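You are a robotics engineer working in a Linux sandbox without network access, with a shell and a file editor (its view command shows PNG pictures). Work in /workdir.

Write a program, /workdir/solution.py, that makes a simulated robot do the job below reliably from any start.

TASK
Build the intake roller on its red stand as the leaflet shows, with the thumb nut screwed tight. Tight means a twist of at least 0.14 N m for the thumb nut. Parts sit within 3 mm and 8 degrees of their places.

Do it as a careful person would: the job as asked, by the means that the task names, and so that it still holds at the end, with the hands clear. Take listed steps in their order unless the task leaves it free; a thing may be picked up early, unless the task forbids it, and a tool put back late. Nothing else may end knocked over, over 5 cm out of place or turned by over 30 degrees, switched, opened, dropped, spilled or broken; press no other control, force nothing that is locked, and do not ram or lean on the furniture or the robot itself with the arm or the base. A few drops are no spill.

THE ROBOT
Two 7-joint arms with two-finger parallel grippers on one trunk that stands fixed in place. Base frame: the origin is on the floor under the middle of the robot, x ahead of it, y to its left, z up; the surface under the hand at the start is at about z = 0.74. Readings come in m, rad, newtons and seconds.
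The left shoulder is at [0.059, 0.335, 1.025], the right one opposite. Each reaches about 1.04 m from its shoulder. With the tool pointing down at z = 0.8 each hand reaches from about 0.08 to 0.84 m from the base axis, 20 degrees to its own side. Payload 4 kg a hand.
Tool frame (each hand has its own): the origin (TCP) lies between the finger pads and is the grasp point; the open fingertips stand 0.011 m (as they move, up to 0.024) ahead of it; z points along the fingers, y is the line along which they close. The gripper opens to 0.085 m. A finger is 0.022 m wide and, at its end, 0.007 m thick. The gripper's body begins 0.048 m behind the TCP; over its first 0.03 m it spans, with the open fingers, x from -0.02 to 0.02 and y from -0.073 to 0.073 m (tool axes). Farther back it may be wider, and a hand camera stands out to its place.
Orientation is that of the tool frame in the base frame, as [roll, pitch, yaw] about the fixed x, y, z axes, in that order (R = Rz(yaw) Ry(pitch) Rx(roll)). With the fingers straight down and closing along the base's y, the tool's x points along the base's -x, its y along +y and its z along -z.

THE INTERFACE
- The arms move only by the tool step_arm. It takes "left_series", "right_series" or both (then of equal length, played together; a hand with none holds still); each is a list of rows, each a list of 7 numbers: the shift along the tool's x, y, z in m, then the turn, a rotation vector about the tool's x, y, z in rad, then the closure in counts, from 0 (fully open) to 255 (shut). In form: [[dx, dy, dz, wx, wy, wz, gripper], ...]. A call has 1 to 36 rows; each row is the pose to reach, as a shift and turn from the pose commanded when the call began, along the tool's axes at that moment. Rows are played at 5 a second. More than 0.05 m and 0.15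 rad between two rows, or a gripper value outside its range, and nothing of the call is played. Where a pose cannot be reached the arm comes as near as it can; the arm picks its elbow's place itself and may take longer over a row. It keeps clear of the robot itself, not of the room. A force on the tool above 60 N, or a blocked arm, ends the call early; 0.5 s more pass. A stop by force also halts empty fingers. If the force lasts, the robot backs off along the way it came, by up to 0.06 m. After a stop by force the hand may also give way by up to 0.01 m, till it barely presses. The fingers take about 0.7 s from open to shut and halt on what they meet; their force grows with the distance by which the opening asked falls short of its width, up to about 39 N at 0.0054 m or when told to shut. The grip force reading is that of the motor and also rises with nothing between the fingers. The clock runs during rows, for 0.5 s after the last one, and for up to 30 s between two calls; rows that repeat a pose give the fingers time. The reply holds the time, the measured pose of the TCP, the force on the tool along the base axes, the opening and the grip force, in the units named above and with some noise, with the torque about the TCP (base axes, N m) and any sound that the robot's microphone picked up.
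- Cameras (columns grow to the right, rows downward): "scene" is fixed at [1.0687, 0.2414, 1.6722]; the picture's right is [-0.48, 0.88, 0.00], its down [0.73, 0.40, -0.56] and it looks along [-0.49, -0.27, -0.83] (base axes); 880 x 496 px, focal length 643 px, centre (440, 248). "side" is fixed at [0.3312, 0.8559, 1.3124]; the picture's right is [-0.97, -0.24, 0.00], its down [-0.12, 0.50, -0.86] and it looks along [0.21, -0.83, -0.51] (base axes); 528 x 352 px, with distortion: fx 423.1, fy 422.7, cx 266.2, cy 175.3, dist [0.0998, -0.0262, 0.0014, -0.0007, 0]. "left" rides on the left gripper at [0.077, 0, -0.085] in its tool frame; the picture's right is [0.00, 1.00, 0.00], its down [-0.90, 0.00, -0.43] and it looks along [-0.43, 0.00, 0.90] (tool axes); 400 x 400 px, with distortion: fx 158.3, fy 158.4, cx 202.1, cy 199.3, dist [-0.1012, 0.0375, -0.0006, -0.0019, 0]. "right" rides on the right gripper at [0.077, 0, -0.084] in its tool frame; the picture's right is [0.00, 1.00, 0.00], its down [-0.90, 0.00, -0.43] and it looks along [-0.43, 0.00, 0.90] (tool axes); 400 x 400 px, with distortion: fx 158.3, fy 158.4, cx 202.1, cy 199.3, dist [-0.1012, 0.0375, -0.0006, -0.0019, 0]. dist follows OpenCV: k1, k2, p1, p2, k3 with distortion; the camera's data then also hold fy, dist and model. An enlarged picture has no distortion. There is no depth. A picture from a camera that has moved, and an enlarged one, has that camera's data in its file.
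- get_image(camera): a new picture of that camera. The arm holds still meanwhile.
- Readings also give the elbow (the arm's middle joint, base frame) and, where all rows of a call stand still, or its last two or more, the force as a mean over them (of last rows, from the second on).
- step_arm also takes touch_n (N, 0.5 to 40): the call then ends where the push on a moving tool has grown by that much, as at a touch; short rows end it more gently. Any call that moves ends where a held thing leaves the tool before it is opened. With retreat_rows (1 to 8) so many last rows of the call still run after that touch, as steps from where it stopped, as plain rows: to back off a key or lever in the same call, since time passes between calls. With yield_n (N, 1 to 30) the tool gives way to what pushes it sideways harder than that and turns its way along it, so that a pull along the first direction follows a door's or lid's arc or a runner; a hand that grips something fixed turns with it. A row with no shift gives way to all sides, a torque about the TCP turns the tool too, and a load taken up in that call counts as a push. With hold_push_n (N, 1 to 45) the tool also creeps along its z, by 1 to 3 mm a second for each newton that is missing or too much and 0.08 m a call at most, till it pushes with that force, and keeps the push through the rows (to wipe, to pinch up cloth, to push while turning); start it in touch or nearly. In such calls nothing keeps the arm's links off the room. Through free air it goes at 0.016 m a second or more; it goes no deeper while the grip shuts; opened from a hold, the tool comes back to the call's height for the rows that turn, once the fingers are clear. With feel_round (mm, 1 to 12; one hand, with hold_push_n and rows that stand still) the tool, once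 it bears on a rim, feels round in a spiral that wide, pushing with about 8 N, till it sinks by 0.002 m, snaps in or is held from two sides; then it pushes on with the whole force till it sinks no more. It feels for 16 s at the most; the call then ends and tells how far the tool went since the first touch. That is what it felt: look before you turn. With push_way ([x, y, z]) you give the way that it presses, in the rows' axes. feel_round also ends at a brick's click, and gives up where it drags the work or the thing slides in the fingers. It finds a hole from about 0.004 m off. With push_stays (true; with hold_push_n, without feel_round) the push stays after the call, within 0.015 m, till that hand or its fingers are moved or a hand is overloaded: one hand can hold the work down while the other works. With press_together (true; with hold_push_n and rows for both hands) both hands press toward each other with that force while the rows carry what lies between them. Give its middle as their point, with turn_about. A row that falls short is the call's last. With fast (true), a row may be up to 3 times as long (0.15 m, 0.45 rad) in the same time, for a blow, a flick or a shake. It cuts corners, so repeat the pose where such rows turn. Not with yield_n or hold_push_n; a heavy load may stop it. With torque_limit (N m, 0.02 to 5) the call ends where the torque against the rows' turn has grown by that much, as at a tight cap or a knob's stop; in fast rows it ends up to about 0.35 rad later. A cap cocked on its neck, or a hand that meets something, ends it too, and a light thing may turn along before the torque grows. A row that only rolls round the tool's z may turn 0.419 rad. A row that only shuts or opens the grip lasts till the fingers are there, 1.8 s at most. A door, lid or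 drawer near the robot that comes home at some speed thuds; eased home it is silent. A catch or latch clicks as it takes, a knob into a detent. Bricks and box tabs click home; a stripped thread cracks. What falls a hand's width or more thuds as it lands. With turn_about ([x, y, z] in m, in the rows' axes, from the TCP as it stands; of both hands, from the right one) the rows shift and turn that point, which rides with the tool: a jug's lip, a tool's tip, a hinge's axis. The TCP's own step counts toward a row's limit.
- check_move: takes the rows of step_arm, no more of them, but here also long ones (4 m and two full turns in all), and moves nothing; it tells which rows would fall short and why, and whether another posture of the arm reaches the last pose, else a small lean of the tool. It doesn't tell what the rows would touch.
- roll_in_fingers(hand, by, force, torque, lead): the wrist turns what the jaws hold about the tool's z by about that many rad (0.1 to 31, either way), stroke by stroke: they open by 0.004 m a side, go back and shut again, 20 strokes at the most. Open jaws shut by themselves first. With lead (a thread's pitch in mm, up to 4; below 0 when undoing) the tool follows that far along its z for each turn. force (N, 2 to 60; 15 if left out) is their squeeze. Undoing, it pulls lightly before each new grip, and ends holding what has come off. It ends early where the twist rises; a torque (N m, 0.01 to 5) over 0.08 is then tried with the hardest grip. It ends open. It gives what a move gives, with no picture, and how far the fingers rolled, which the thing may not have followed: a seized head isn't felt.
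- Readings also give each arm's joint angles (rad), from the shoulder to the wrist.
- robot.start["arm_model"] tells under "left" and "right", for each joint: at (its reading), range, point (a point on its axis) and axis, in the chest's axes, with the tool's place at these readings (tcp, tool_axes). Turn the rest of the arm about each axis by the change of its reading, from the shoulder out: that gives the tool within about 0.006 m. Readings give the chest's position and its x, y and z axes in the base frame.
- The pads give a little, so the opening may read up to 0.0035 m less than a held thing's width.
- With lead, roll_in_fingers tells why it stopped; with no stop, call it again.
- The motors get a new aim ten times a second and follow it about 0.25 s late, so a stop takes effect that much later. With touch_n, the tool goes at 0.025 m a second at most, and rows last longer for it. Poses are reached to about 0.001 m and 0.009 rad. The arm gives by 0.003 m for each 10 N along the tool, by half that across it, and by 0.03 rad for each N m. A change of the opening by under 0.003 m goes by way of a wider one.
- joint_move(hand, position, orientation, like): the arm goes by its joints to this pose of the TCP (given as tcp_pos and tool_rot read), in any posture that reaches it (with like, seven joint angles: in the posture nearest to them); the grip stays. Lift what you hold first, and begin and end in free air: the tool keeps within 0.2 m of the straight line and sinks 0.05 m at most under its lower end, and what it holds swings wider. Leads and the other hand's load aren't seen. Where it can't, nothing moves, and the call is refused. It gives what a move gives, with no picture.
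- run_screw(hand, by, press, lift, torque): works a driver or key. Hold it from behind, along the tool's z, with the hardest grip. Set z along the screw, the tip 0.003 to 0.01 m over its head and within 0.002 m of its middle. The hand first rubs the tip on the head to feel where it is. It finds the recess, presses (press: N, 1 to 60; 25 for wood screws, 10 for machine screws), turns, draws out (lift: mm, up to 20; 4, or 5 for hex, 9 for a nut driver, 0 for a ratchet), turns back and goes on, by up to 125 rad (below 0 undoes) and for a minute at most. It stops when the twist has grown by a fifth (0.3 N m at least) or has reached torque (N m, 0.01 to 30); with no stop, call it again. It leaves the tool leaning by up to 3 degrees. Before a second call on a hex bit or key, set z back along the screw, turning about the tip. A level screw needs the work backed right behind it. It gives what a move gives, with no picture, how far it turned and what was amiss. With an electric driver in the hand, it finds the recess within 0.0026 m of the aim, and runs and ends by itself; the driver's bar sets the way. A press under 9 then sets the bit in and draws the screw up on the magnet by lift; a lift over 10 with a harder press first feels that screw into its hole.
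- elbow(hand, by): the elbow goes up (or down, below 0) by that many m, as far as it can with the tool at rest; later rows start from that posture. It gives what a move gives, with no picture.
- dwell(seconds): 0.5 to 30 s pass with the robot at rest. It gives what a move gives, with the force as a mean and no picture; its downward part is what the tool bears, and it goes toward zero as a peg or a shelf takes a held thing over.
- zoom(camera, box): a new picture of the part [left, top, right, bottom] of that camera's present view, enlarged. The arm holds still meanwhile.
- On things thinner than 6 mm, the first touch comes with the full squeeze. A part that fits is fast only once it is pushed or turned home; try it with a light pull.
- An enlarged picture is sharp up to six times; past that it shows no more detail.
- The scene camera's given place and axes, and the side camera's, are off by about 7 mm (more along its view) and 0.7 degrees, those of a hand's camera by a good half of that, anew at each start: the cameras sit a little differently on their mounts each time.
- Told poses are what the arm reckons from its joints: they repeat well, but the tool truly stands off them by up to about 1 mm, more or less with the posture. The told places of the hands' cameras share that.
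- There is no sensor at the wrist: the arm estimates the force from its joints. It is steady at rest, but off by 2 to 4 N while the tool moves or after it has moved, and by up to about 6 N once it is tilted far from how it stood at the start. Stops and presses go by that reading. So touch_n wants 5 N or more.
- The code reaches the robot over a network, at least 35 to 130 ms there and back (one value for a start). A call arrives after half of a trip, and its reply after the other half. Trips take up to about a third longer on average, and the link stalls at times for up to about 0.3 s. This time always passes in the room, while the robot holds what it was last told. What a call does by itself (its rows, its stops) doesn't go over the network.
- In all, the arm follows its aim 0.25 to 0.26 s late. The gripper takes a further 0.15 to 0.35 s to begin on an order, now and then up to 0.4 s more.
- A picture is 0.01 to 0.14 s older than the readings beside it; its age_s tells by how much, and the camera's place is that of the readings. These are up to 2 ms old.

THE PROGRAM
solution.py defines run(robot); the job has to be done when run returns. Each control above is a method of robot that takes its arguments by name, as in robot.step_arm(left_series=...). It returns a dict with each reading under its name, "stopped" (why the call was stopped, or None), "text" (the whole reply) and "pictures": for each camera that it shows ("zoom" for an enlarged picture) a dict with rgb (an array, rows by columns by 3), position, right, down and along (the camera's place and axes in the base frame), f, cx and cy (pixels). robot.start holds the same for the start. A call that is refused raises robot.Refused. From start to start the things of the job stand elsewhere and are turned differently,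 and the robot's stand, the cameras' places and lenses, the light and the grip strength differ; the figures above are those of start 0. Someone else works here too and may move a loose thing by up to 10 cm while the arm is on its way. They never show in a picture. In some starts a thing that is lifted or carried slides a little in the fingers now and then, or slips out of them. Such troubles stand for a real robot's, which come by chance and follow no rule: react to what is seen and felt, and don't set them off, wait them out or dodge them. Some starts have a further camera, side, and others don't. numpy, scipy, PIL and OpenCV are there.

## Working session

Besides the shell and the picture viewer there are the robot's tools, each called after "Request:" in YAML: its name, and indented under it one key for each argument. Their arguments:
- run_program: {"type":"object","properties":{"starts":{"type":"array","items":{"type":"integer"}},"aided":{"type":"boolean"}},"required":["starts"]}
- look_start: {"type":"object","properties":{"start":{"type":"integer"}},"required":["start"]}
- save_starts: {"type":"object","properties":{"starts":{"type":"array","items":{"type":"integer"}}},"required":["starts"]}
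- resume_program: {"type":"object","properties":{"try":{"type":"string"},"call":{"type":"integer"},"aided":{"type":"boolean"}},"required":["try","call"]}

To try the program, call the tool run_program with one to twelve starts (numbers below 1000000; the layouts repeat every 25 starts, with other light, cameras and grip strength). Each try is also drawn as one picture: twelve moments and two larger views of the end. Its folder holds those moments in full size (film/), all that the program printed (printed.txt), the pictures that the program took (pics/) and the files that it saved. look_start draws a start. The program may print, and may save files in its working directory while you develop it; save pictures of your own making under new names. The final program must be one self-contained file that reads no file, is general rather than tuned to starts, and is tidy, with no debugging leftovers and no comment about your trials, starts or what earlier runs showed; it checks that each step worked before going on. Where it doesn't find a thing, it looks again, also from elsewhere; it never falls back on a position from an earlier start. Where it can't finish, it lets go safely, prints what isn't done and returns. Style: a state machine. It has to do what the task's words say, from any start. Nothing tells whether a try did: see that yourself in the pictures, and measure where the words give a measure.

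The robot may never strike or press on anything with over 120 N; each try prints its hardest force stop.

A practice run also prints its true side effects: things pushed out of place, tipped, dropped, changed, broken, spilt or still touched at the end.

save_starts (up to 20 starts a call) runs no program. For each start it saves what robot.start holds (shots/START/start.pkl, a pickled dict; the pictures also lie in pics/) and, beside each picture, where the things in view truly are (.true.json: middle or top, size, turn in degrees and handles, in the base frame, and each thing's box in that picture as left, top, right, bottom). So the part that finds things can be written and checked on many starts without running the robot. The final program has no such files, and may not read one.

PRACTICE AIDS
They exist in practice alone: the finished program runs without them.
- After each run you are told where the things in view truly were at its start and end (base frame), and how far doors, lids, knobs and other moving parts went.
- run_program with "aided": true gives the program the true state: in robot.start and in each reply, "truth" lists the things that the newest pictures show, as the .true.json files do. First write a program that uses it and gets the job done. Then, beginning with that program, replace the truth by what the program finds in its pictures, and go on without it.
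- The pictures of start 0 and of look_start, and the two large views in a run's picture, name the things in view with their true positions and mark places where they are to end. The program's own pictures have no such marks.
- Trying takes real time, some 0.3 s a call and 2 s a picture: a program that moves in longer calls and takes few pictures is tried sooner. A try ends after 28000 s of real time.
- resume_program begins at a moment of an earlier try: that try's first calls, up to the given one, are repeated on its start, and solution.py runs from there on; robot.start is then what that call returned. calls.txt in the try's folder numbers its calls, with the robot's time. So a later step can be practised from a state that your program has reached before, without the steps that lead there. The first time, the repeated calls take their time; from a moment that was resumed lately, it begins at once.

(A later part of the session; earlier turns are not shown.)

Request:
resume_program:
  try: "021_start2019"
  call: 395

```text
start 2019: the program ran to its end; ended at 1009 s after 28 calls; force stops 0; side effects: none; picture: runs/024_start2019/film.png
truly, at the start (base frame, m): roller shaft middle [0.74, 0.02, 0.767], turned 0.0 degrees; ball bearing middle [0.623, 0.121, 0.753], turned -102.0 degrees; toothed pulley middle [0.555, -0.2, 0.758], turned -67.0 degrees; roller wheel middle [0.692, 0.352, 0.759], turned -155.0 degrees; short spacer middle [0.679, 0.12, 0.755], turned 70.0 degrees; roller wheel middle [0.662, -0.31, 0.759], turned 132.0 degrees; long spacer middle [0.765, 0.256, 0.764], turned 136.0 degrees; roller wheel middle [0.504, 0.042, 0.759], turned 85.0 degrees; short spacer middle [0.666, 0.264, 0.755], turned 0.0 degrees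; roller wheel middle [0.512, -0.375, 0.75], turned 24.0 degrees; ball bearing middle [0.691, -0.193, 0.753], turned 44.0 degrees; thumb nut middle [0.749, -0.265, 0.759], turned 58.0 degrees; roller stand middle [0.605, 0.02, 0.764], turned -90.0 degrees; roller board middle [0.635, 0.02, 0.753], turned -90.0 degrees
truly, at the end (base frame, m): roller shaft middle [0.602, 0.026, 0.867], turned 132.0 degrees; ball bearing middle [0.602, 0.026, 0.794], turned 73.0 degrees; toothed pulley middle [0.602, 0.026, 0.807], turned 73.0 degrees; roller wheel middle [0.602, 0.026, 0.941], turned 13.0 degrees; short spacer middle [0.603, 0.026, 0.925], turned -139.0 degrees; roller wheel middle [0.602, 0.026, 0.909], turned -47.0 degrees; long spacer middle [0.602, 0.026, 0.884], turned -88.0 degrees; roller wheel middle [0.602, 0.026, 0.859], turned -107.0 degrees; short spacer middle [0.602, 0.026, 0.842], turned 140.0 degrees; roller wheel middle [0.602, 0.026, 0.826], turned -167.0 degrees; ball bearing middle [0.602, 0.026, 0.956], turned -167.0 degrees; thumb nut middle [0.602, 0.026, 0.973], turned -124.0 degrees
by 1.5 torque 0.14 -> the twist at the wrist rose to the torque asked for ['fingers rolled: 0.035', 'strokes: 2']
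by 1.5 torque 0.17 -> the twist at the wrist rose to the torque asked for ['fingers rolled: 0.035', 'strokes: 2']
by 1.5 torque 0.2 -> the twist at the wrist rose to the torque asked for ['fingers rolled: 0.035', 'strokes: 2']
by -1.5 torque 0.1 -> the twist at the wrist rose to the torque asked for ['fingers rolled: -0.035', 'strokes: 2']
by -1.5 torque 0.14 -> the twist at the wrist rose to the torque asked for ['fingers rolled: -0.035', 'strokes: 2']
by 3 torque 0.2 -> the twist at the wrist rose to the torque asked for ['fingers rolled: 0.035', 'strokes: 2']
by 3 torque 0.25 -> the twist at the wrist rose to the torque asked for ['fingers rolled: 0.035', 'strokes: 2']
by 3 torque 0.3 -> the twist at the wrist rose to the torque asked for ['fingers rolled: 0.035', 'strokes: 2']
by 3 torque 0.4 -> the twist at the wrist rose to the torque asked for ['fingers rolled: 0.035', 'strokes: 2']
by 3 torque 0.5 -> the twist at the wrist rose to the torque asked for ['fingers rolled: 0.785', 'strokes: 2']
by 3 torque 0.7 -> None ['fingers rolled: 3.002', 'strokes: 3']
by 3 torque 1.0 -> it turns too hard, or the strokes slip, at about 0.62 N m ['fingers rolled: 2.286', 'strokes: 5']
The roller is built and the thumb nut is tight.
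```

```bash
cd /workdir && ls -la src dev && wc -l src/*.py && cat dev/build.py
```

```text
dev:
total 4368
drwxr-xr-x 2 agent agent    4096 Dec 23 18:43 .
drwxr-xr-x 8 agent agent    4096 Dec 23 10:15 ..
-rw-r--r-- 1 agent agent     356 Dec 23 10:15 build.py
-rw-r--r-- 1 agent agent    3145 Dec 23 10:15 collect.py
-rw-r--r-- 1 agent agent     168 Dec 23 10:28 dat.py
-rw-r--r-- 1 agent agent     728 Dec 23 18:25 drop.py
-rw-r--r-- 1 agent agent     269 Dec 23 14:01 ed.py
-rw-r--r-- 1 agent agent    2108 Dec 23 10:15 fake.py
-rw-r--r-- 1 agent agent    1947 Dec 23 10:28 ident.py
-rw-r--r-- 1 agent agent    2491 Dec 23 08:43 kin.py
-rw-r--r-- 1 agent agent    2945 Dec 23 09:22 lib0.py
-rw-r--r-- 1 agent agent 2038845 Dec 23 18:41 m1.png
-rw-r--r-- 1 agent agent 2261744 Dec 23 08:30 m2.png
-rw-r--r-- 1 agent agent     467 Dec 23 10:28 mont.py
-rw-r--r-- 1 agent agent     717 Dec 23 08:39 pics.py
-rw-r--r-- 1 agent agent    1865 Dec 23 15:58 rep.py
-rw-r--r-- 1 agent agent   82870 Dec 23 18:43 sol.py
-rw-r--r-- 1 agent agent    1384 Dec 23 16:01 state.py
-rw-r--r-- 1 agent agent     558 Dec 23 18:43 tight.py
-rw-r--r-- 1 agent agent    5285 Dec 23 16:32 trace.py
-rw-r--r-- 1 agent agent    1122 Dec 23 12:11 truth.py
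-rw-r--r-- 1 agent agent    2486 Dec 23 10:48 vis.py

src:
total 108
drwxr-xr-x 2 agent agent  4096 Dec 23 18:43 .
drwxr-xr-x 8 agent agent  4096 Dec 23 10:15 ..
-rw-r--r-- 1 agent agent  5021 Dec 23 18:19 10_base.py
-rw-r--r-- 1 agent agent 11692 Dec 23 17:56 20_arm.py
-rw-r--r-- 1 agent agent  3847 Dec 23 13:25 30_view.py
-rw-r--r-- 1 agent agent  6537 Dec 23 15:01 40_figures.py
-rw-r--r-- 1 agent agent  9973 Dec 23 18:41 45_fit.py
-rw-r--r-- 1 agent agent  4844 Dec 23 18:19 50_world.py
-rw-r--r-- 1 agent agent  8256 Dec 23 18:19 55_find.py
-rw-r--r-- 1 agent agent 12938 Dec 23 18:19 60_plan.py
-rw-r--r-- 1 agent agent 19762 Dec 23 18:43 70_job.py
  154 src/10_base.py
  239 src/20_arm.py
   91 src/30_view.py
  137 src/40_figures.py
  201 src/45_fit.py
  100 src/50_world.py
  155 src/55_find.py
  255 src/60_plan.py
  438 src/70_job.py
 1770 total
"""python dev/build.py [extra dev files...] : src/*.py (+ extras) -> solution.py"""
import glob,sys
t=''.join(open(f).read() for f in sorted(glob.glob('/workdir/src/*.py')))
t=t.rstrip('\n')+'\n'
open('/workdir/dev/sol.py','w').write(t)
for f in sys.argv[1:]: t+='\n\n'+open(f).read()
open('/workdir/solution.py','w').write(t)
print(t.count('\n'),'lines')
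```

```bash
cd /workdir && cat src/10_base.py src/20_arm.py
```

```text
"""Builds the intake roller on its stand, in the leaflet's order, and screws the thumb nut tight.

Things are found in the hand cameras by colour and then measured by fitting their edges.
A part is gripped with the hand leaning back, so that the shaft passes the hand and the part
can be guided all the way down to its seat. The job itself is the state machine `Job`.
"""
import itertools
from dataclasses import dataclass
from enum import Enum, auto

import cv2
import numpy as np
from scipy.optimize import least_squares
from scipy.spatial.distance import cdist
from scipy.spatial.transform import Rotation

# ---------------------------------------------------------------------------- geometry

X, Y, Z = np.eye(3)
DEG = np.pi / 180
SIXTH = 60 * DEG
FINGERS_DOWN = np.diag([1.0, -1.0, -1.0])
FLIP = np.diag([1.0, -1.0, -1.0, 1.0])


def turn(vector):
    return Rotation.from_rotvec(vector).as_matrix()


def turn_of(matrix):
    return Rotation.from_matrix(matrix).as_rotvec()


def unit(vector):
    return vector / np.maximum(np.linalg.norm(vector, axis=-1, keepdims=True), 1e-12)


def pose(place=(0, 0, 0), axes=np.eye(3)):
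    result = np.eye(4)
    result[:3, :3], result[:3, 3] = axes, place
    return result


def inverse(frame):
    return pose(-frame[:3, :3].T @ frame[:3, 3], frame[:3, :3].T)


def shifted(frame, by):
    return pose(frame[:3, 3] + by, frame[:3, :3])


def carry(frame, points):
    """Points given in a frame, expressed in that frame's parent."""
    return np.asarray(points) @ frame[:3, :3].T + frame[:3, 3]


def spin(angle):
    return pose(axes=turn(angle * Z))


def axes_along(axis, hint=X):
    """Axes whose z is `axis` and whose x is as near to `hint` as can be."""
    across = np.cross(axis, hint)
    if np.linalg.norm(across) < 0.03:
        across = np.cross(axis, X if abs(axis[0]) < 0.7 else Y)
    across = unit(across)
    return np.column_stack([np.cross(across, axis), across, axis])


def lean_of(frame):
    return np.arccos(np.clip(frame[2, 2], -1, 1))


def apart(a, b):
    """Distance and angle between two poses."""
    return np.linalg.norm(a[:3, 3] - b[:3, 3]), np.linalg.norm(turn_of(a[:3, :3].T @ b[:3, :3]))


def aim(heading, tilt, roll=0.0):
    """Tool axes: camera side towards `heading`, fingers raised that way by `tilt` from down."""
    return turn(heading * Z) @ turn(roll * X) @ turn(-tilt * Y) @ FINGERS_DOWN


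def circle(radius, height, count, start=0.0):
    angle = start + np.linspace(0, 2 * np.pi, count, endpoint=False)
    return np.column_stack([radius * np.cos(angle), radius * np.sin(angle), np.full(count, height)])


# ---------------------------------------------------------------------------- the kit

@dataclass(frozen=True)
class Kind:
    """A part's frame is at its middle, z along its bore, x through a corner of its hexagon."""
    name: str
    radius: float
    height: float
    hexagonal: bool
    reversible: bool = True

    @property
    def width(self):
        """Between the pads that hold it."""
        return FLATS if self is SHAFT else 2 * self.radius


SHAFT = Kind("shaft", 0.0074, 0.220, True, False)
BEARING = Kind("ball bearing", 0.0143, 0.009, True)
PULLEY = Kind("toothed pulley", 0.021, 0.018, True)
GREEN = Kind("green wheel", 0.0254, 0.020, True)
ORANGE = Kind("orange wheel", 0.0254, 0.020, True)
SHORT = Kind("short spacer", 0.0103, 0.013, False)
LONG = Kind("long spacer", 0.0103, 0.030, False)
NUT = Kind("thumb nut", 0.0125, 0.020, False, False)
HUB = Kind("stand", 0.01975, 0.0, True, False)
TIP = Kind("shaft's tip", 0.0074, 0.028, True, False)       # its frame is on the shoulder
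LEAFLET_ORDER = (SHAFT, BEARING, PULLEY, GREEN, SHORT, ORANGE, LONG, ORANGE, SHORT, GREEN,
                 BEARING, NUT)

FLATS = 0.0127                          # the shaft's width across flats
COLLAR_RADIUS, COLLAR_FOOT, COLLAR_TOP = 0.0125, -0.088, -0.078     # in the shaft's frame
COLLAR_MIDDLE = (COLLAR_FOOT + COLLAR_TOP) / 2
SHOULDER, STUD_TIP = 0.096, 0.110
NUT_TRAVEL, PITCH_MM = 0.006, 1.0       # from where the nut rests on the stud to where it is tight
STAND_RADIUS = 0.060
PLATE_BELOW_HUB, BOARD_BELOW_HUB, TABLE_BELOW_HUB = 0.011, 0.030, 0.039
NOTCH_BELOW_HUB = 0.018                                             # where the cradle bears the shaft
BOARD = (-0.115, -0.35), (0.175, 0.35)                              # corners in the hub's frame
CRADLE_BLOCK = (0.107, 0.043, -1), (0.163, 0.057, -0.012)
TABLE_GUESS = 0.74


@dataclass(eq=False)
class Thing:
    kind: Kind
    pose: np.ndarray

    @property
    def place(self):
        return self.pose[:3, 3]


def twin(kind, frame, near):
    """Of the poses in which a part looks as at `frame`, the one turned least from `near`."""
    if kind.reversible and frame[:3, 2] @ near[:3, 2] < 0:
        frame = frame @ FLIP
    x, y = near[:3, 0] @ frame[:3, :2]
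    angle = np.arctan2(y, x)
    return frame @ spin(round(angle / SIXTH) * SIXTH if kind.hexagonal else angle)


class Trouble(Exception):
    """A step did not work out."""


# ---------------------------------------------------------------------------- arms

OPEN_WIDTH, WIDTH_PER_COUNT = 0.0852, 0.000334
PAD_HALF = 0.011
ROW_SHIFT, ROW_TURN, ROWS_PER_CALL = 0.04, 0.13, 36
EASY_POSTURE = np.array([-0.9, 0.6, -0.9, 1.7, 0.1, 0.8, 1.3])     # elbow up and out
GREATEST_ZOOM = 6


def fingertip(width):
    """How far the fingertips stand ahead of the TCP at an opening."""
    return np.sqrt(0.05715 ** 2 - (width / 2 - 0.0052) ** 2) - 0.0324


def hand_shape(width):
    """Balls (x, y, z, radius) in the tool frame that cover the hand and wrist."""
    tip, gap = fingertip(width), width / 2
    balls = [(x, gap + y, tip - back, 0.0) for x in (-PAD_HALF, 0, PAD_HALF)
             for y, back in ((0, 0), (0.007, 0), (0.013, 0.006), (0, 0.01), (0.013, 0.017),
                             (0, 0.02), (0.013, 0.028), (0, 0.03))]
    knuckle, heel = (gap + 0.005, tip - 0.042), (gap + 0.024, tip - 0.048)
    crank = (0.054 + 0.11 * width, -0.064 - 0.26 * width)
    for a, b, x in ((knuckle, (0.013, -0.077), 0.013), (heel, crank, 0.008)):
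        balls += [(side * x, y, z, 0.007) for side in (-1, 1) for y, z in np.linspace(a, b, 5)]
    balls += [(0, 0.02, -0.085, 0.021), (-0.042, 0.014, -0.09, 0.014), (-0.042, 0.014, -0.11, 0.014),
              (0.068, 0.028, -0.153, 0.022)]
    balls += [(x, -y, z, radius) for x, y, z, radius in balls]
    balls += [(0, 0, -0.068, 0.021), (0, 0, -0.125, 0.041), (0.082, 0, -0.098, 0.02),
              (0.055, 0, -0.113, 0.009), (0.068, 0, -0.153, 0.022)]
    balls += [(0, 0, z, 0.049) for z in np.linspace(-0.16, -0.31, 6)]
    return np.array(balls)


def part_shape(thing):
    """Balls that cover a part."""
    kind = thing.kind
    if kind is SHAFT:
        heights = np.linspace(-0.104, 0.104, 22)
        radii = np.where(abs(heights - COLLAR_MIDDLE) < 0.006, 0.013, 0.0075)
        return np.column_stack([carry(thing.pose, heights[:, None] * Z), radii])
    rims = np.vstack([circle(kind.radius, end * kind.height / 2, 12) for end in (-1, 1)])
    return np.column_stack([carry(thing.pose, rims), np.zeros(len(rims))])


class Linkage:
    """One arm's kinematics, for many postures at a time."""

    def __init__(self, model, chest):
        self.zero, self.limits = np.array(model["at"]), np.array(model["range"])
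        self.points, self.axes = carry(chest, model["point"]), unit(model["axis"] @ chest[:3, :3].T)
        self.tool = chest @ pose(model["tcp"], np.array(model["tool_axes"]).T)

    def forward(self, joints):
        axes, place = np.tile(np.eye(3), (len(joints), 1, 1)), np.zeros((len(joints), 3))
        points, hinges = [], []
        for point, axis, angle in zip(self.points, self.axes, (joints - self.zero).T):
            points.append(axes @ point + place)
            hinges.append(axes @ axis)
            axes = axes @ turn(angle[:, None] * axis)
            place = points[-1] - axes @ point
        return (axes @ self.tool[:3, 3] + place, axes @ self.tool[:3, :3],
                np.stack(points, 1), np.stack(hinges, 1))

    def follow(self, joints, paths):
        """Tracks paths (path, step, 4, 4) from a posture. Returns the last postures, each path's
        least distance from a joint's end (below 0: out of reach) and the joints' places."""
        joints = np.tile(joints, (len(paths), 1))
        slack, places = np.full(len(paths), np.inf), []
        for goal in np.swapaxes(paths, 0, 1):
            for _ in range(10):
                place, axes, points, hinges = self.forward(joints)
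                error = np.hstack([goal[:, :3, 3] - place,
                                   0.3 * turn_of(goal[:, :3, :3] @ np.swapaxes(axes, 1, 2))])
                missed = np.linalg.norm(error, axis=1) > 0.0007
                if not (missed & (slack >= 0)).any():
                    break
                rates = np.concatenate([np.cross(hinges, place[:, None] - points), 0.3 * hinges], 2)
                gram = np.swapaxes(rates, 1, 2) @ rates + 1e-4 * np.eye(6)
                step = (rates @ np.linalg.solve(gram, error[..., None]))[..., 0]
                step /= np.maximum(1, abs(step).max(1, keepdims=True) / 0.3)
                joints = np.clip(joints + step, *self.limits.T)
            room = np.minimum(joints - self.limits[:, 0], self.limits[:, 1] - joints).min(1)
            slack = np.minimum(slack, np.where(missed, -1, room))
            places.append(points)
        return joints, slack, np.stack(places, 1)


class Link:
    """The robot and its newest readings."""

    def __init__(self, robot):
        self.robot, self.readings, self.at_rest = robot, dict(robot.start), True

    def call(self, control, **arguments):
        try:
            reply = getattr(self.robot, control)(**arguments)
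        except self.robot.Refused as refusal:
            raise Trouble(f"{control} was refused: {refusal}") from None
        self.readings.update(reply)
        self.at_rest = control in ("dwell", "zoom")
        return reply

    def rest(self):
        if not self.at_rest:
            self.call("dwell", seconds=0.5)


class Arm:
    def __init__(self, link, side):
        self.link, self.side, self.sign = link, side, 1 if side == "left" else -1
        start = link.readings
        chest = pose(start["chest position"], np.array(start["chest axes"]).T)
        self.linkage = Linkage(start["arm_model"][side], chest)
        self.goal, self.closure = self.pose, 0
        self.load = None        # the Thing in the fingers, posed in the tool frame
        self.lens = start["pictures"][side]
        self.grey = grey_of(self.lens["rgb"])
        self.mount = inverse(self.pose) @ camera_pose(self.lens)
        self.mount_error = np.eye(4)
        self.home = pose((0.50, 0.42 * self.sign, 1.0), aim(-60 * DEG * self.sign, 25 * DEG))
        place, axes = self.linkage.forward(EASY_POSTURE[None])[:2]
        self.home_joints = self.linkage.follow(EASY_POSTURE, self.line(pose(place[0], axes[0]), self.home)[None])[0][0]

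    def read(self, name):
        return self.link.readings[f"{self.side}_{name}"]

    @property
    def pose(self):
        return pose(self.read("tcp_pos"), Rotation.from_euler("xyz", self.read("tool_rot")).as_matrix())

    @property
    def joints(self):
        return np.array(self.read("joint angles"))

    @property
    def width(self):
        return self.read("width")

    @property
    def camera(self):
        """The camera's pose in the tool frame."""
        return self.mount @ self.mount_error

    @property
    def shape(self):
        """Balls in the tool frame that cover the hand and its load."""
        hand = hand_shape(self.width)
        return np.vstack([hand, part_shape(self.load)]) if self.load else hand

    @property
    def bulk(self):
        """A few large balls in the base frame that cover the hand and the arm."""
        joints = self.linkage.forward(self.joints[None])[2][0]
        hand = carry(self.pose, [(0, 0, 0), (0, 0.04, -0.05), (0, -0.04, -0.05), (0.05, 0, -0.125)])
        middles = np.vstack([hand, np.linspace(carry(self.pose, -0.12 * Z), joints[5], 4),
                             np.linspace(joints[5], joints[3], 5)[1:]])
        return np.column_stack([middles, np.full(len(middles), 0.06)])

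    def angles(self, frame):
        """Heading, roll and pitch of a tool pose; the heading within the wrist's range."""
        heading, roll, pitch = Rotation.from_matrix(frame[:3, :3] @ FINGERS_DOWN).as_euler("ZXY")
        middle = -35 * DEG * self.sign
        return np.array([(heading - middle + np.pi) % (2 * np.pi) - np.pi + middle, roll, pitch])

    def line(self, a, b, count=None, shift=ROW_SHIFT):
        """Poses on the straight way from a to b, without a."""
        first, last = self.angles(a), self.angles(b)
        if count is None:
            swing = np.hypot(abs(last - first)[[0, 2]].sum() * abs(np.sin([first[1], last[1]])).max() ** 0.5,
                             np.linalg.norm(last - first))
            count = int(max(np.linalg.norm(b[:3, 3] - a[:3, 3]) / shift, swing / ROW_TURN)) + 1
        path = np.tile(np.eye(4), (count, 1, 1))
        path[:, :3, 3] = np.linspace(a[:3, 3], b[:3, 3], count + 1)[1:]
        angles = np.linspace(first, last, count + 1)[1:]
        path[:, :3, :3] = Rotation.from_euler("ZXY", angles).as_matrix() @ FINGERS_DOWN
        return path

    def through(self, stops, **spacing):
        return np.concatenate([self.line(a, b, **spacing) for a, b in zip(stops, stops[1:])])

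    def play(self, path, **guards):
        """Plays poses as rows; tells whether all of them were reached."""
        while len(path):
            steps = inverse(self.goal) @ path[:ROWS_PER_CALL]
            rows = np.column_stack([steps[:, :3, 3], turn_of(steps[:, :3, :3])])
            rows = list(itertools.takewhile(lambda row: np.linalg.norm(row[3:]) < 2.8, rows.tolist()))
            reply = self.link.call("step_arm", **{f"{self.side}_series": [row + [self.closure] for row in rows]},
                                   **guards)
            if not self.note_goal(path[len(rows) - 1], reply):
                return False
            path = path[len(rows):]
        return True

    def note_goal(self, target, reply):
        """Keeps track of the commanded pose after a call; tells whether the call ran through."""
        if f"{self.side} hand out of reach" in reply["text"] or "now the measured one" in reply["text"]:
            self.goal = self.pose
            return False
        if reply["stopped"]:
            way = unit(target[:3, 3] - self.goal[:3, 3])
            target = shifted(self.goal, way * (way @ (self.pose - self.goal)[:3, 3]))
        distance, angle = apart(target, self.pose)
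        self.goal = target if distance < 0.007 and angle < 0.04 else self.pose
        return not reply["stopped"]

    def trim(self):
        """In free air, takes up the slow drift of the commanded place, so that the next rows aim true."""
        self.goal = pose(self.pose[:3, 3], self.goal[:3, :3])

    def slide(self, target, shift=ROW_SHIFT, **guards):
        return self.play(self.line(self.goal, target, shift=shift), **guards)

    def open_to(self, width):
        self.closure = int(np.clip(round((OPEN_WIDTH - width) / WIDTH_PER_COUNT), 0, 255))
        self.play(self.goal[None])

    def reset(self):
        """Goes home by the joints, into the posture that plans start from."""
        self.link.call("joint_move", hand=self.side, position=self.home[:3, 3].tolist(),
                       orientation=Rotation.from_matrix(self.home[:3, :3]).as_euler("xyz").tolist(),
                       like=self.home_joints.tolist())
        self.goal = self.home if apart(self.pose, self.home)[0] < 0.005 else self.pose

    def look(self, point, half_size):
        """An enlarged picture of what lies within `half_size` of a point."""
        self.link.rest()
        x, y, depth = carry(inverse(self.pose @ self.camera), point)
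        corners = (np.array([x, y]) + half_size * np.array([[-1, 0], [1, 0], [0, -1], [0, 1]])) / depth
        k1, k2 = self.lens.get("dist", (0, 0))[:2]
        square = np.minimum((corners ** 2).sum(1, keepdims=True), 2)
        pixels = corners * (1 + k1 * square + k2 * square ** 2) * self.lens["f"]
        pixels += self.lens["cx"], self.lens["cy"]
        size = np.array(self.lens["rgb"].shape[1::-1])
        half = np.clip(np.ptp(pixels, axis=0).max(), size.min() / GREATEST_ZOOM, size.min()) / 2
        middle = np.clip(pixels.mean(0), half, size - half)
        box = [int(round(edge)) for edge in (*(middle - half), *(middle + half))]
        return View(self.link.call("zoom", camera=self.side, box=box)["pictures"]["zoom"], self, point)
```

```bash
cd /workdir && cat src/30_view.py src/40_figures.py src/45_fit.py
```

```text
# ---------------------------------------------------------------------------- pictures

TINTS = {"red": (0.72, 0.04), "green": (-0.84, -0.55), "orange": (0.65, -0.75), "yellow": (0.15, -1.09),
         "blue": (-0.45, 0.68), "maroon": (0.45, -0.02)}       # log(R/G), log(B/G) against grey


def chroma(rgb):
    return np.log(rgb[..., ::2] + 8.0) - np.log(rgb[..., 1:2] + 8.0)


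def grey_of(rgb):
    """A camera's colour cast, from a wide picture of the grey table."""
    tints = chroma(rgb[rgb.min(-1) > 60])
    grey = np.median(tints, 0)
    for radius in (0.2, 0.1, 0.05):
        near = np.linalg.norm(tints - grey, axis=1)
        grey = np.median(tints[near <= max(radius, near.min())], 0)
    return grey


def ramp(values, low, high):
    return np.clip((values - low) / (high - low), 0, 1)


def camera_pose(picture):
    axes = np.column_stack([picture["right"], picture["down"], picture["along"]])
    return pose(picture["position"], Rotation.from_matrix(axes).as_matrix())


def sample(image, pixels):
    pixels = np.asarray(pixels, np.float32)
    values = cv2.remap(image, pixels.reshape(len(pixels), -1, 2), None, cv2.INTER_LINEAR,
                       borderMode=cv2.BORDER_REPLICATE)
    return values.reshape(*pixels.shape[:-1], *image.shape[2:])


class View:
    """An enlarged picture from a hand's camera."""

    def __init__(self, picture, arm, subject):
        self.arm, self.tool, self.subject, self.maps = arm, arm.pose, subject, {}
        self.focal, self.centre = picture["f"], np.array([picture["cx"], picture["cy"]]) - 0.5
        self.rgb = cv2.GaussianBlur(picture["rgb"].astype(np.float32), (0, 0), 0.8)
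        self.tone = np.sqrt(self.rgb + 4) / 8
        self.size = np.array(self.rgb.shape[1::-1])

    @property
    def pose(self):
        return self.tool @ self.arm.camera

    @property
    def eye(self):
        return self.pose[:3, 3]

    def likeness(self, colour):
        """From 0 to 1, for each pixel: how much it looks like a colour."""
        if colour not in self.maps:
            tints = chroma(self.rgb) - self.arm.grey
            depth = np.linalg.norm(tints, axis=-1)
            if colour in TINTS:
                share = tints @ TINTS[colour] / np.linalg.norm(TINTS[colour])
                like = (ramp(share / np.linalg.norm(TINTS[colour]), 0.45, 0.65)
                        * ramp(share / (depth + 1e-6), np.cos(20 * DEG), np.cos(13 * DEG)))
            else:
                small = cv2.resize(self.rgb.mean(-1), None, fx=0.25, fy=0.25, interpolation=cv2.INTER_AREA)
                window = int(np.clip(0.009 * self.scale(self.subject), 2, 49)) * 2 + 1
                around = cv2.resize(cv2.medianBlur(small.astype(np.uint8), window), tuple(self.size))
                lighter = np.log(self.rgb.mean(-1) + 8) - np.log(around + 8.0)
                like = ramp(lighter, 0.03, 0.15) if colour == "white" else ramp(-lighter, 0.2, 0.4)
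                like = like * ramp(depth, 0.22, 0.12)
            self.maps[colour] = like.astype(np.float32)
        return self.maps[colour]

    def project(self, points):
        local = carry(inverse(self.pose), points)
        return self.centre + self.focal * local[..., :2] / np.maximum(local[..., 2:], 1e-3)

    def shows(self, pixels, border=2):
        return ((pixels > border) & (pixels < self.size - 1 - border)).all(-1)

    def scale(self, point):
        """Pixels per metre at a point."""
        return self.focal / carry(inverse(self.pose), point)[..., 2]

    def on_level(self, pixels, height):
        """Where the rays through pixels meet a level plane."""
        flat = (np.asarray(pixels) - self.centre) / self.focal
        rays = np.concatenate([flat, np.ones_like(flat[..., :1])], -1) @ self.pose[:3, :3].T
        return self.eye + rays * (height - self.eye[2]) / np.minimum(rays[..., 2:], -1e-3)


# ---------------------------------------------------------------------------- how things look

def ring(radius, height):
    """Edge samples are rows of (point, direction)."""
    points = circle(radius, height, int(np.clip(radius / 0.0003, 16, 60)))
    return np.hstack([points, unit(np.cross(Z, points))])


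def stroke(a, b, spacing=0.002):
    count = max(1, round(np.linalg.norm(b - a) / spacing))
    points = a + (np.arange(count)[:, None] + 0.5) / count * (b - a)
    return np.hstack([points, np.tile(unit(b - a), (count, 1))])


def polygon(corners, spacing=0.002):
    return np.vstack([stroke(a, b, spacing) for a, b in zip(corners, np.roll(corners, -1, 0))])


def face(radius, height, way=Z):
    """Surface samples are rows of (point, normal)."""
    return np.hstack([circle(radius, height, 24), np.tile(way, (24, 1))])


def band(radius, height):
    return np.hstack([circle(radius, height, 48), circle(1, 0, 48)])


def repeated(edges, count):
    return np.vstack([(edges.reshape(-1, 3) @ turn(angle * Z)).reshape(-1, 6)
                      for angle in np.arange(count) * 2 * np.pi / count])


def on_both_ends(edges):
    return np.vstack([edges, edges * [1, 1, -1, 1, 1, -1]])


@dataclass
class Figure:
    tubes: list             # (inner radius, outer radius, low, high): what is solid
    round_edges: np.ndarray
    spun_edges: np.ndarray  # those that move when the thing turns about its axis
    period: float
    colour: str
    painted: np.ndarray     # surface samples that have this colour

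    @property
    def grain(self):
        """The size of the detail that a search goes by."""
        return np.clip(self.tubes[0][1] / 32, 0.0004, 0.0008) if self.tubes[0][0] else 0.0008

    def sees(self, points, eye):
        """Which points are not hidden by the thing itself from an eye in its own frame."""
        way, seen = eye - points, np.ones(len(points), bool)
        rise = np.where(abs(way[:, 2]) < 1e-9, 1e-9, way[:, 2])
        nearest = -(points * way)[:, :2].sum(1) / np.maximum((way[:, :2] ** 2).sum(1), 1e-12)
        for inner, outer, low, high in self.tubes:
            ends = np.clip((np.array([[low + SKIN], [high - SKIN]]) - points[:, 2]) / rise, 0, 1)
            first, last = np.sort(ends, 0)
            off_axis = [np.linalg.norm((points + share[:, None] * way)[:, :2], axis=1)
                        for share in (np.clip(nearest, first, last), first, last)]
            seen &= (first == last) | (off_axis[0] > outer - SKIN) | (np.maximum(*off_axis[1:]) < inner + SKIN)
        return seen

    def edges(self, eye, spun=True):
        pieces = [self.round_edges, self.spun_edges if spun else self.spun_edges[:0]]
        distance, bearing = np.hypot(*eye[:2]), np.arctan2(eye[1], eye[0])
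        for _, outer, low, high in self.tubes:
            if distance > 2 * outer and (outer != FLATS / 2 or not spun):
                for side in (-1, 1):
                    foot = circle(outer, 0, 1, bearing + side * np.arccos(outer / distance))[0]
                    pieces.append(stroke(foot + (low + 0.001) * Z, foot + (high - 0.001) * Z,
                                         max(0.002, (high - low) / 30)))
        edges = np.vstack(pieces)
        return edges[self.sees(edges[:, :3], eye)]


def disc_figure(kind, colour, painted, rings, bevel, pattern=()):
    end = kind.height / 2
    rims = [ring(kind.radius, end - bevel), *(ring(radius, end - sunk) for radius, sunk in rings)]
    spun = [polygon(circle(BORE, end, 6)) if kind.hexagonal else np.zeros((0, 6)), *pattern]
    surfaces = [on_both_ends(face(painted, end))] + [band(kind.radius, 0)] * (kind is not BEARING)
    return Figure([(BORE, kind.radius, bevel - end, end - bevel)], on_both_ends(np.vstack(rims)),
                  on_both_ends(np.vstack(spun)), SIXTH, colour, np.vstack(surfaces))


def wheel_figure(kind, colour):
    window = [(-2.8, 12.1), (2.8, 12.1), (7.6, 19.2), (2.7, 20.7), (-2.7, 20.7), (-7.6, 19.2)]
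    window = polygon(np.array([(x, y, 10) for x, y in window]) / 1000, 0.004)
    return disc_figure(kind, colour, 0.0235, [(0.0103, 0)], 0.0008, [repeated(window, 6)])


def nut_figure():
    lobe = [circle(radius, 0, 1, angle * DEG)[0]
            for angle, radius in ((-15, 0.0113), (-4, 0.0129), (4, 0.0129), (15, 0.0113))]
    outline = repeated(np.vstack([stroke(a, b) for a, b in zip(lobe, lobe[1:])]), 12)
    return Figure([(0.0032, 0.0118, -0.004, 0.01), (0.0032, 0.0075, -0.01, -0.004)],
                  np.vstack([ring(0.0032, 0.01), ring(0.0032, -0.01), ring(0.0075, -0.0095)]),
                  np.vstack([outline + [0, 0, height, 0, 0, 0] for height in (-0.004, 0.01)]), 30 * DEG, "yellow",
                  np.vstack([face(0.008, 0.01), band(0.012, 0.003), face(0.01, -0.004, -Z)]))


def shaft_figure():
    corner, tip = circle(FLATS / 3 ** 0.5, 0, 1)[0], 0.0052
    ribs = repeated(stroke(corner - 0.105 * Z, corner + 0.091 * Z, 0.008), 6)
    ends = [polygon(circle(radius, height, 6)) for radius, height in
            ((corner[0], -0.1055), (tip, -0.11), (corner[0], 0.0915), (tip, SHOULDER))]
    return Figure([(0, FLATS / 2, -0.1055, 0.0915), (0, COLLAR_RADIUS, COLLAR_FOOT, COLLAR_TOP),
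                   (0, 0.003, SHOULDER, STUD_TIP), (0, 0.0045, -0.11, SHOULDER)],
                  np.vstack([ring(COLLAR_RADIUS, COLLAR_FOOT + 0.0005), ring(COLLAR_RADIUS, COLLAR_TOP - 0.0005),
                             ring(0.003, STUD_TIP - 0.001)]),
                  np.vstack([ribs, *ends]), SIXTH, "black",
                  np.vstack([band(COLLAR_RADIUS, COLLAR_MIDDLE), face(0.01, COLLAR_TOP)]))


def tip_figure():
    stud = STUD_TIP - SHOULDER
    rings = np.vstack([ring(0.0023, stud), ring(0.003, stud - 0.0007), ring(0.003, 0)])
    return Figure([(0, 0.003, 0, stud - 0.0007)], rings, polygon(circle(0.0052, 0, 6), 0.001), SIXTH,
                  "white", np.zeros((0, 6)))


SKIN, BORE = 0.0001, 0.00745
FIGURES = {
    SHAFT: shaft_figure(),
    BEARING: disc_figure(BEARING, "red", 0.0105, [(0.00935, 0), (0.0123, 0)], 0.0007),
    PULLEY: disc_figure(PULLEY, "blue", 0.015, [], 0.0002),
    GREEN: wheel_figure(GREEN, "green"),
    ORANGE: wheel_figure(ORANGE, "orange"),
    SHORT: disc_figure(SHORT, "white", 0.009, [(0.00755, 0.0006)], 0.0005),
    LONG: disc_figure(LONG, "black", 0.009, [(0.00755, 0.0006)], 0.0005),
    NUT: nut_figure(),
    TIP: tip_figure(),
    HUB: Figure([(BORE, HUB.radius, -0.011, 0)], ring(HUB.radius, 0), polygon(circle(BORE, 0, 6, 30 * DEG)),
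                SIXTH, "maroon", face(0.026, -0.011)),
}


# ---------------------------------------------------------------------------- fitting edges

EDGE_CONTRAST = 0.025       # the step in tone, per pixel, that counts as half an edge
CHANCE = 0.3                # the quality of edge that a sample finds in the wrong place


def projected_edges(view, figure, frame, spun=True):
    """A figure's visible edge samples: their points, pixels and unit normals in the picture."""
    edges = figure.edges(carry(inverse(frame), view.eye), spun)
    pixels, ahead = view.project(carry(frame, [edges[:, :3], edges[:, :3] + 1e-4 * edges[:, 3:]]))
    way = (ahead - pixels) / (1e-4 * view.scale(frame[:3, 3]))
    keep = (np.linalg.norm(way, axis=1) > 0.2) & view.shows(pixels)
    return edges[keep, :3], pixels[keep], unit(way[keep, ::-1] * [1, -1])


def edge_strength(view, pixels, normals, offsets):
    """From 0 to 1: how much of an edge, running the right way, lies at offsets along the normals."""
    line = pixels[:, None] + offsets[:, None] * normals[:, None]
    steps = [np.linalg.norm(sample(view.tone, line + way[:, None]) - sample(view.tone, line - way[:, None]), axis=-1) / 2
             for way in (normals, normals[:, ::-1] * [1, -1])]
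    return np.maximum(steps[0] - 0.8 * steps[1], 0)


class Match:
    """Pairs a figure's edge samples with the edges found near them in a view."""

    def __init__(self, view, figure, frame, reach, spun=True):
        self.view = view
        self.points, self.pixels, self.normals = projected_edges(view, figure, frame, spun)
        self.reach = max(reach * view.scale(frame[:3, 3]), 1.5)
        offsets = np.linspace(-1.5, 1.5, 31) * self.reach
        strength = edge_strength(view, self.pixels, self.normals, offsets) if len(self.pixels) else np.zeros((0, 31))
        peaks = (strength > np.roll(strength, 1, 1)) & (strength >= np.roll(strength, -1, 1))
        peaks[:, [0, -1]] = False
        quality = peaks * strength / (strength + EDGE_CONTRAST) * np.exp(-0.5 * (offsets / self.reach) ** 2)
        best = quality.argmax(1)
        self.quality = quality.max(1)
        self.found = self.pixels + offsets[best, None] * self.normals

    def misfit(self, frame):
        gaps = ((self.view.project(carry(frame, self.points)) - self.found) * self.normals).sum(1)
        return self.quality * gaps / np.sqrt(np.hypot(1, 2 * gaps / self.reach))


def nudged(frame, change):
    """A pose shifted and turned about its own origin, along the base's axes."""
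    return pose(frame[:3, 3] + change[:3], turn(change[3:]) @ frame[:3, :3])


def refine(view, figure, frame, prior, reaches, spun=True):
    """The pose that best fits the edges in a view; `prior` gives further misfits of a pose."""
    ray = unit(frame[:3, 3] - view.eye)
    for reach in reaches:
        match = Match(view, figure, frame, reach, spun)

        def misfit(change):
            moved = nudged(frame, change)
            caution = np.r_[change[:3] @ ray * 100, change[3:]] * (reach / 0.0004) ** 3 * 2
            return np.concatenate([match.misfit(moved), prior(moved), caution, change[:3]])

        frame = nudged(frame, least_squares(misfit, np.zeros(6), x_scale=1e-3, method="lm", max_nfev=30).x)
    return frame


def votes(view, frame, pixels):
    """The weight of each edge sample: those that crowd together share one vote."""
    return 1 / (cdist(pixels, pixels) < 0.0015 * view.scale(frame[:3, 3])).sum(1)


def painted_pixels(view, figure, frame):
    eye, (points, normals) = carry(inverse(frame), view.eye), np.hsplit(figure.painted, 2)
    facing = (unit(eye - points) * normals).sum(1)
    pixels = view.project(carry(frame, points[(facing > 0.6 * facing.max(initial=0)) & figure.sees(points, eye)]))
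    return pixels[view.shows(pixels)]


class Fit:
    """How well a view bears out a figure at a pose: its edges and its colour from 0 to 1, and
    a score that also grows with the length of edge that the pose explains."""

    def __init__(self, view, figure, frame):
        match, painted = Match(view, figure, frame, 0.0004), painted_pixels(view, figure, frame)
        weights = votes(view, frame, match.pixels)
        self.pose = frame
        self.edges = weights @ match.quality / max(weights.sum(), 10)
        self.colour = sample(view.likeness(figure.colour), painted).mean() if len(painted) else 0.0
        self.score = weights @ (match.quality - CHANCE) * (1 + 0.3 * self.colour)


def best_spin(view, figure, frame):
    spins = [frame @ spin(angle) for angle in np.arange(-0.5, 0.5, 1 / 15) * figure.period]
    return max(spins, key=lambda turned: Fit(view, figure, turned).edges)


def search(view, figure, guesses, reach, spun):
    """Slides each guessed pose across the view by up to `reach`; gives the poses, best first."""
    scale = view.scale(guesses[0][:3, 3])
    shrink = max(1.0, figure.grain * scale)
    span = int(reach * scale / shrink) + 1

    def shrunk(image):
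        return cv2.resize(image, None, fx=1 / shrink, fy=1 / shrink, interpolation=cv2.INTER_AREA)

    gradient = np.stack([cv2.Sobel(shrunk(view.tone), -1, *order) / 8 for order in ((1, 0), (0, 1))], -1)
    steps = np.array([np.linalg.norm(gradient @ way[:2], axis=-1) for way in circle(1, 0, 16)[:8]])
    steps = np.maximum(steps - 0.8 * np.roll(steps, 4, 0), 0)
    maps = [*(steps / (steps + 2 * EDGE_CONTRAST)), shrunk(view.likeness(figure.colour))]
    maps = [np.pad(cv2.GaussianBlur(layer.astype(np.float32), (0, 0), 0.7), span + 1) for layer in maps]

    def total_of(pixels, layers, weights):
        total = np.zeros((2 * span + 1, 2 * span + 1), np.float32)
        for (column, row), layer, weight in zip(((pixels + 0.5) / shrink + 1).astype(int), layers, weights):
            total += weight * maps[layer][row:row + 2 * span + 1, column:column + 2 * span + 1]
        return total

    results = []
    for guess in guesses:
        _, pixels, normals = projected_edges(view, figure, guess, spun)
        ways = np.round(np.arctan2(normals[:, 1], normals[:, 0]) * 8 / np.pi).astype(int) % 8
        weights, painted = votes(view, guess, pixels), painted_pixels(view, figure, guess)
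        colour = total_of(painted, itertools.repeat(8), itertools.repeat(1 / max(len(painted), 12)))
        total = (total_of(pixels, ways, weights) - CHANCE / 2 * weights.sum()) * (1 + colour)
        row, column = np.unravel_index(total.argmax(), total.shape)
        middle = view.project(guess[:3, 3]) + shrink * (np.array([column, row]) - span)
        results.append((total.max(), pose(view.on_level(middle, guess[2, 3]), guess[:3, :3])))
    return [frame for _, frame in sorted(results, key=lambda result: -result[0])]


def polish(view, figure, frame, prior, spun):
    frame = refine(view, figure, frame, prior, (2 * figure.grain, figure.grain, figure.grain), spun)
    if len(figure.spun_edges):
        frame = best_spin(view, figure, frame)
    return Fit(view, figure, refine(view, figure, frame, prior, (figure.grain, 0.0004, 0.0004)))


def swayed(frame, swing):
    """Poses round a given one: a little over and under it, and swung by up to an angle."""
    return [nudged(frame, np.r_[0, 0, rise, frame[:3, :3] @ way]) for rise in (-0.003, 0, 0.003)
            for way in (np.zeros(3), *circle(swing / 2, 0, 6), *circle(swing, 0, 6, 30 * DEG))]


def locate(view, kind, guesses, reach, prior=lambda frame: [], rounds=2):
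    """The best fit of a kind of thing within `reach` of the guessed poses."""
    figure, spun, fits = FIGURES[kind], kind in (SHAFT, NUT, TIP), []
    for _ in range(rounds):
        fits += [polish(view, figure, frame, prior, spun) for frame in search(view, figure, guesses, reach, spun)[:4]]
        best = max(fits, key=lambda fit: fit.score)
        guesses, reach = swayed(best.pose, 0.002 / max(kind.radius, kind.height / 2)), 0.003
    return best


def steadied(view, kind, fit, axis, level, reach=0.004):
    """A fit made again with the thing true to an axis and on a level, where the view allows that."""
    axis = axis * np.sign(axis @ fit.pose[:3, 2])

    def held_true(frame):
        return np.r_[3000 * (frame[:3, 2] - axis), 30000 * (frame[2, 3] - level)]

    guess = pose(view.on_level(view.project(fit.pose[:3, 3]), level), axes_along(axis, fit.pose[:3, 0]))
    steady = locate(view, kind, [guess], reach, held_true, rounds=1)
    return steady if steady.score > 0.8 * fit.score else fit


def upright(frame):
    return 300 * frame[:2, 2]


def sight_hub(view, guess):
    """The hub's pose as one view has it, or None."""
    guesses = [shifted(guess, rise * Z) for rise in np.arange(-4, 5) * 0.0035]
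    fit = locate(view, HUB, guesses, 0.025, upright)
    return twin(HUB, fit.pose, guess) if fit.edges > 0.62 and fit.colour > 0.3 else None


def calibrate(sightings, hub):
    """Sets each camera's mount error so that all (view, hub pose) sightings agree; gives the hub."""
    arms = list({view.arm: None for view, _ in sightings})
    in_camera = [inverse(view.pose) @ seen for view, seen in sightings]

    def placed(change):
        return nudged(hub, np.r_[change[:3], 0, 0, change[3]])

    def misfit(change):
        errors = change[4:].reshape(-1, 6)
        for arm, error in zip(arms, errors):
            arm.mount_error = nudged(np.eye(4), error)
        gaps = []
        for (view, _), seen in zip(sightings, in_camera):
            true = inverse(view.pose) @ placed(change)
            across = (seen[:3, 3] / seen[2, 3] * true[2, 3] - true[:3, 3])[:2] / 0.0004
            along = (seen - true)[2, 3] / (0.04 * true[2, 3] ** 2)
            gaps += [*across, along, (inverse(true) @ seen)[1, 0] / (0.025 * true[2, 3])]
        return np.concatenate([gaps,
                               (errors / np.repeat([0.003, 0.005], 3)).ravel(),
                               [(placed(change)[2, 3] - TABLE_BELOW_HUB - TABLE_GUESS) / 0.0005]])

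    change = least_squares(misfit, np.zeros(4 + 6 * len(arms)), x_scale=1e-3, loss="soft_l1").x
    misfit(change)
    return placed(change)
```

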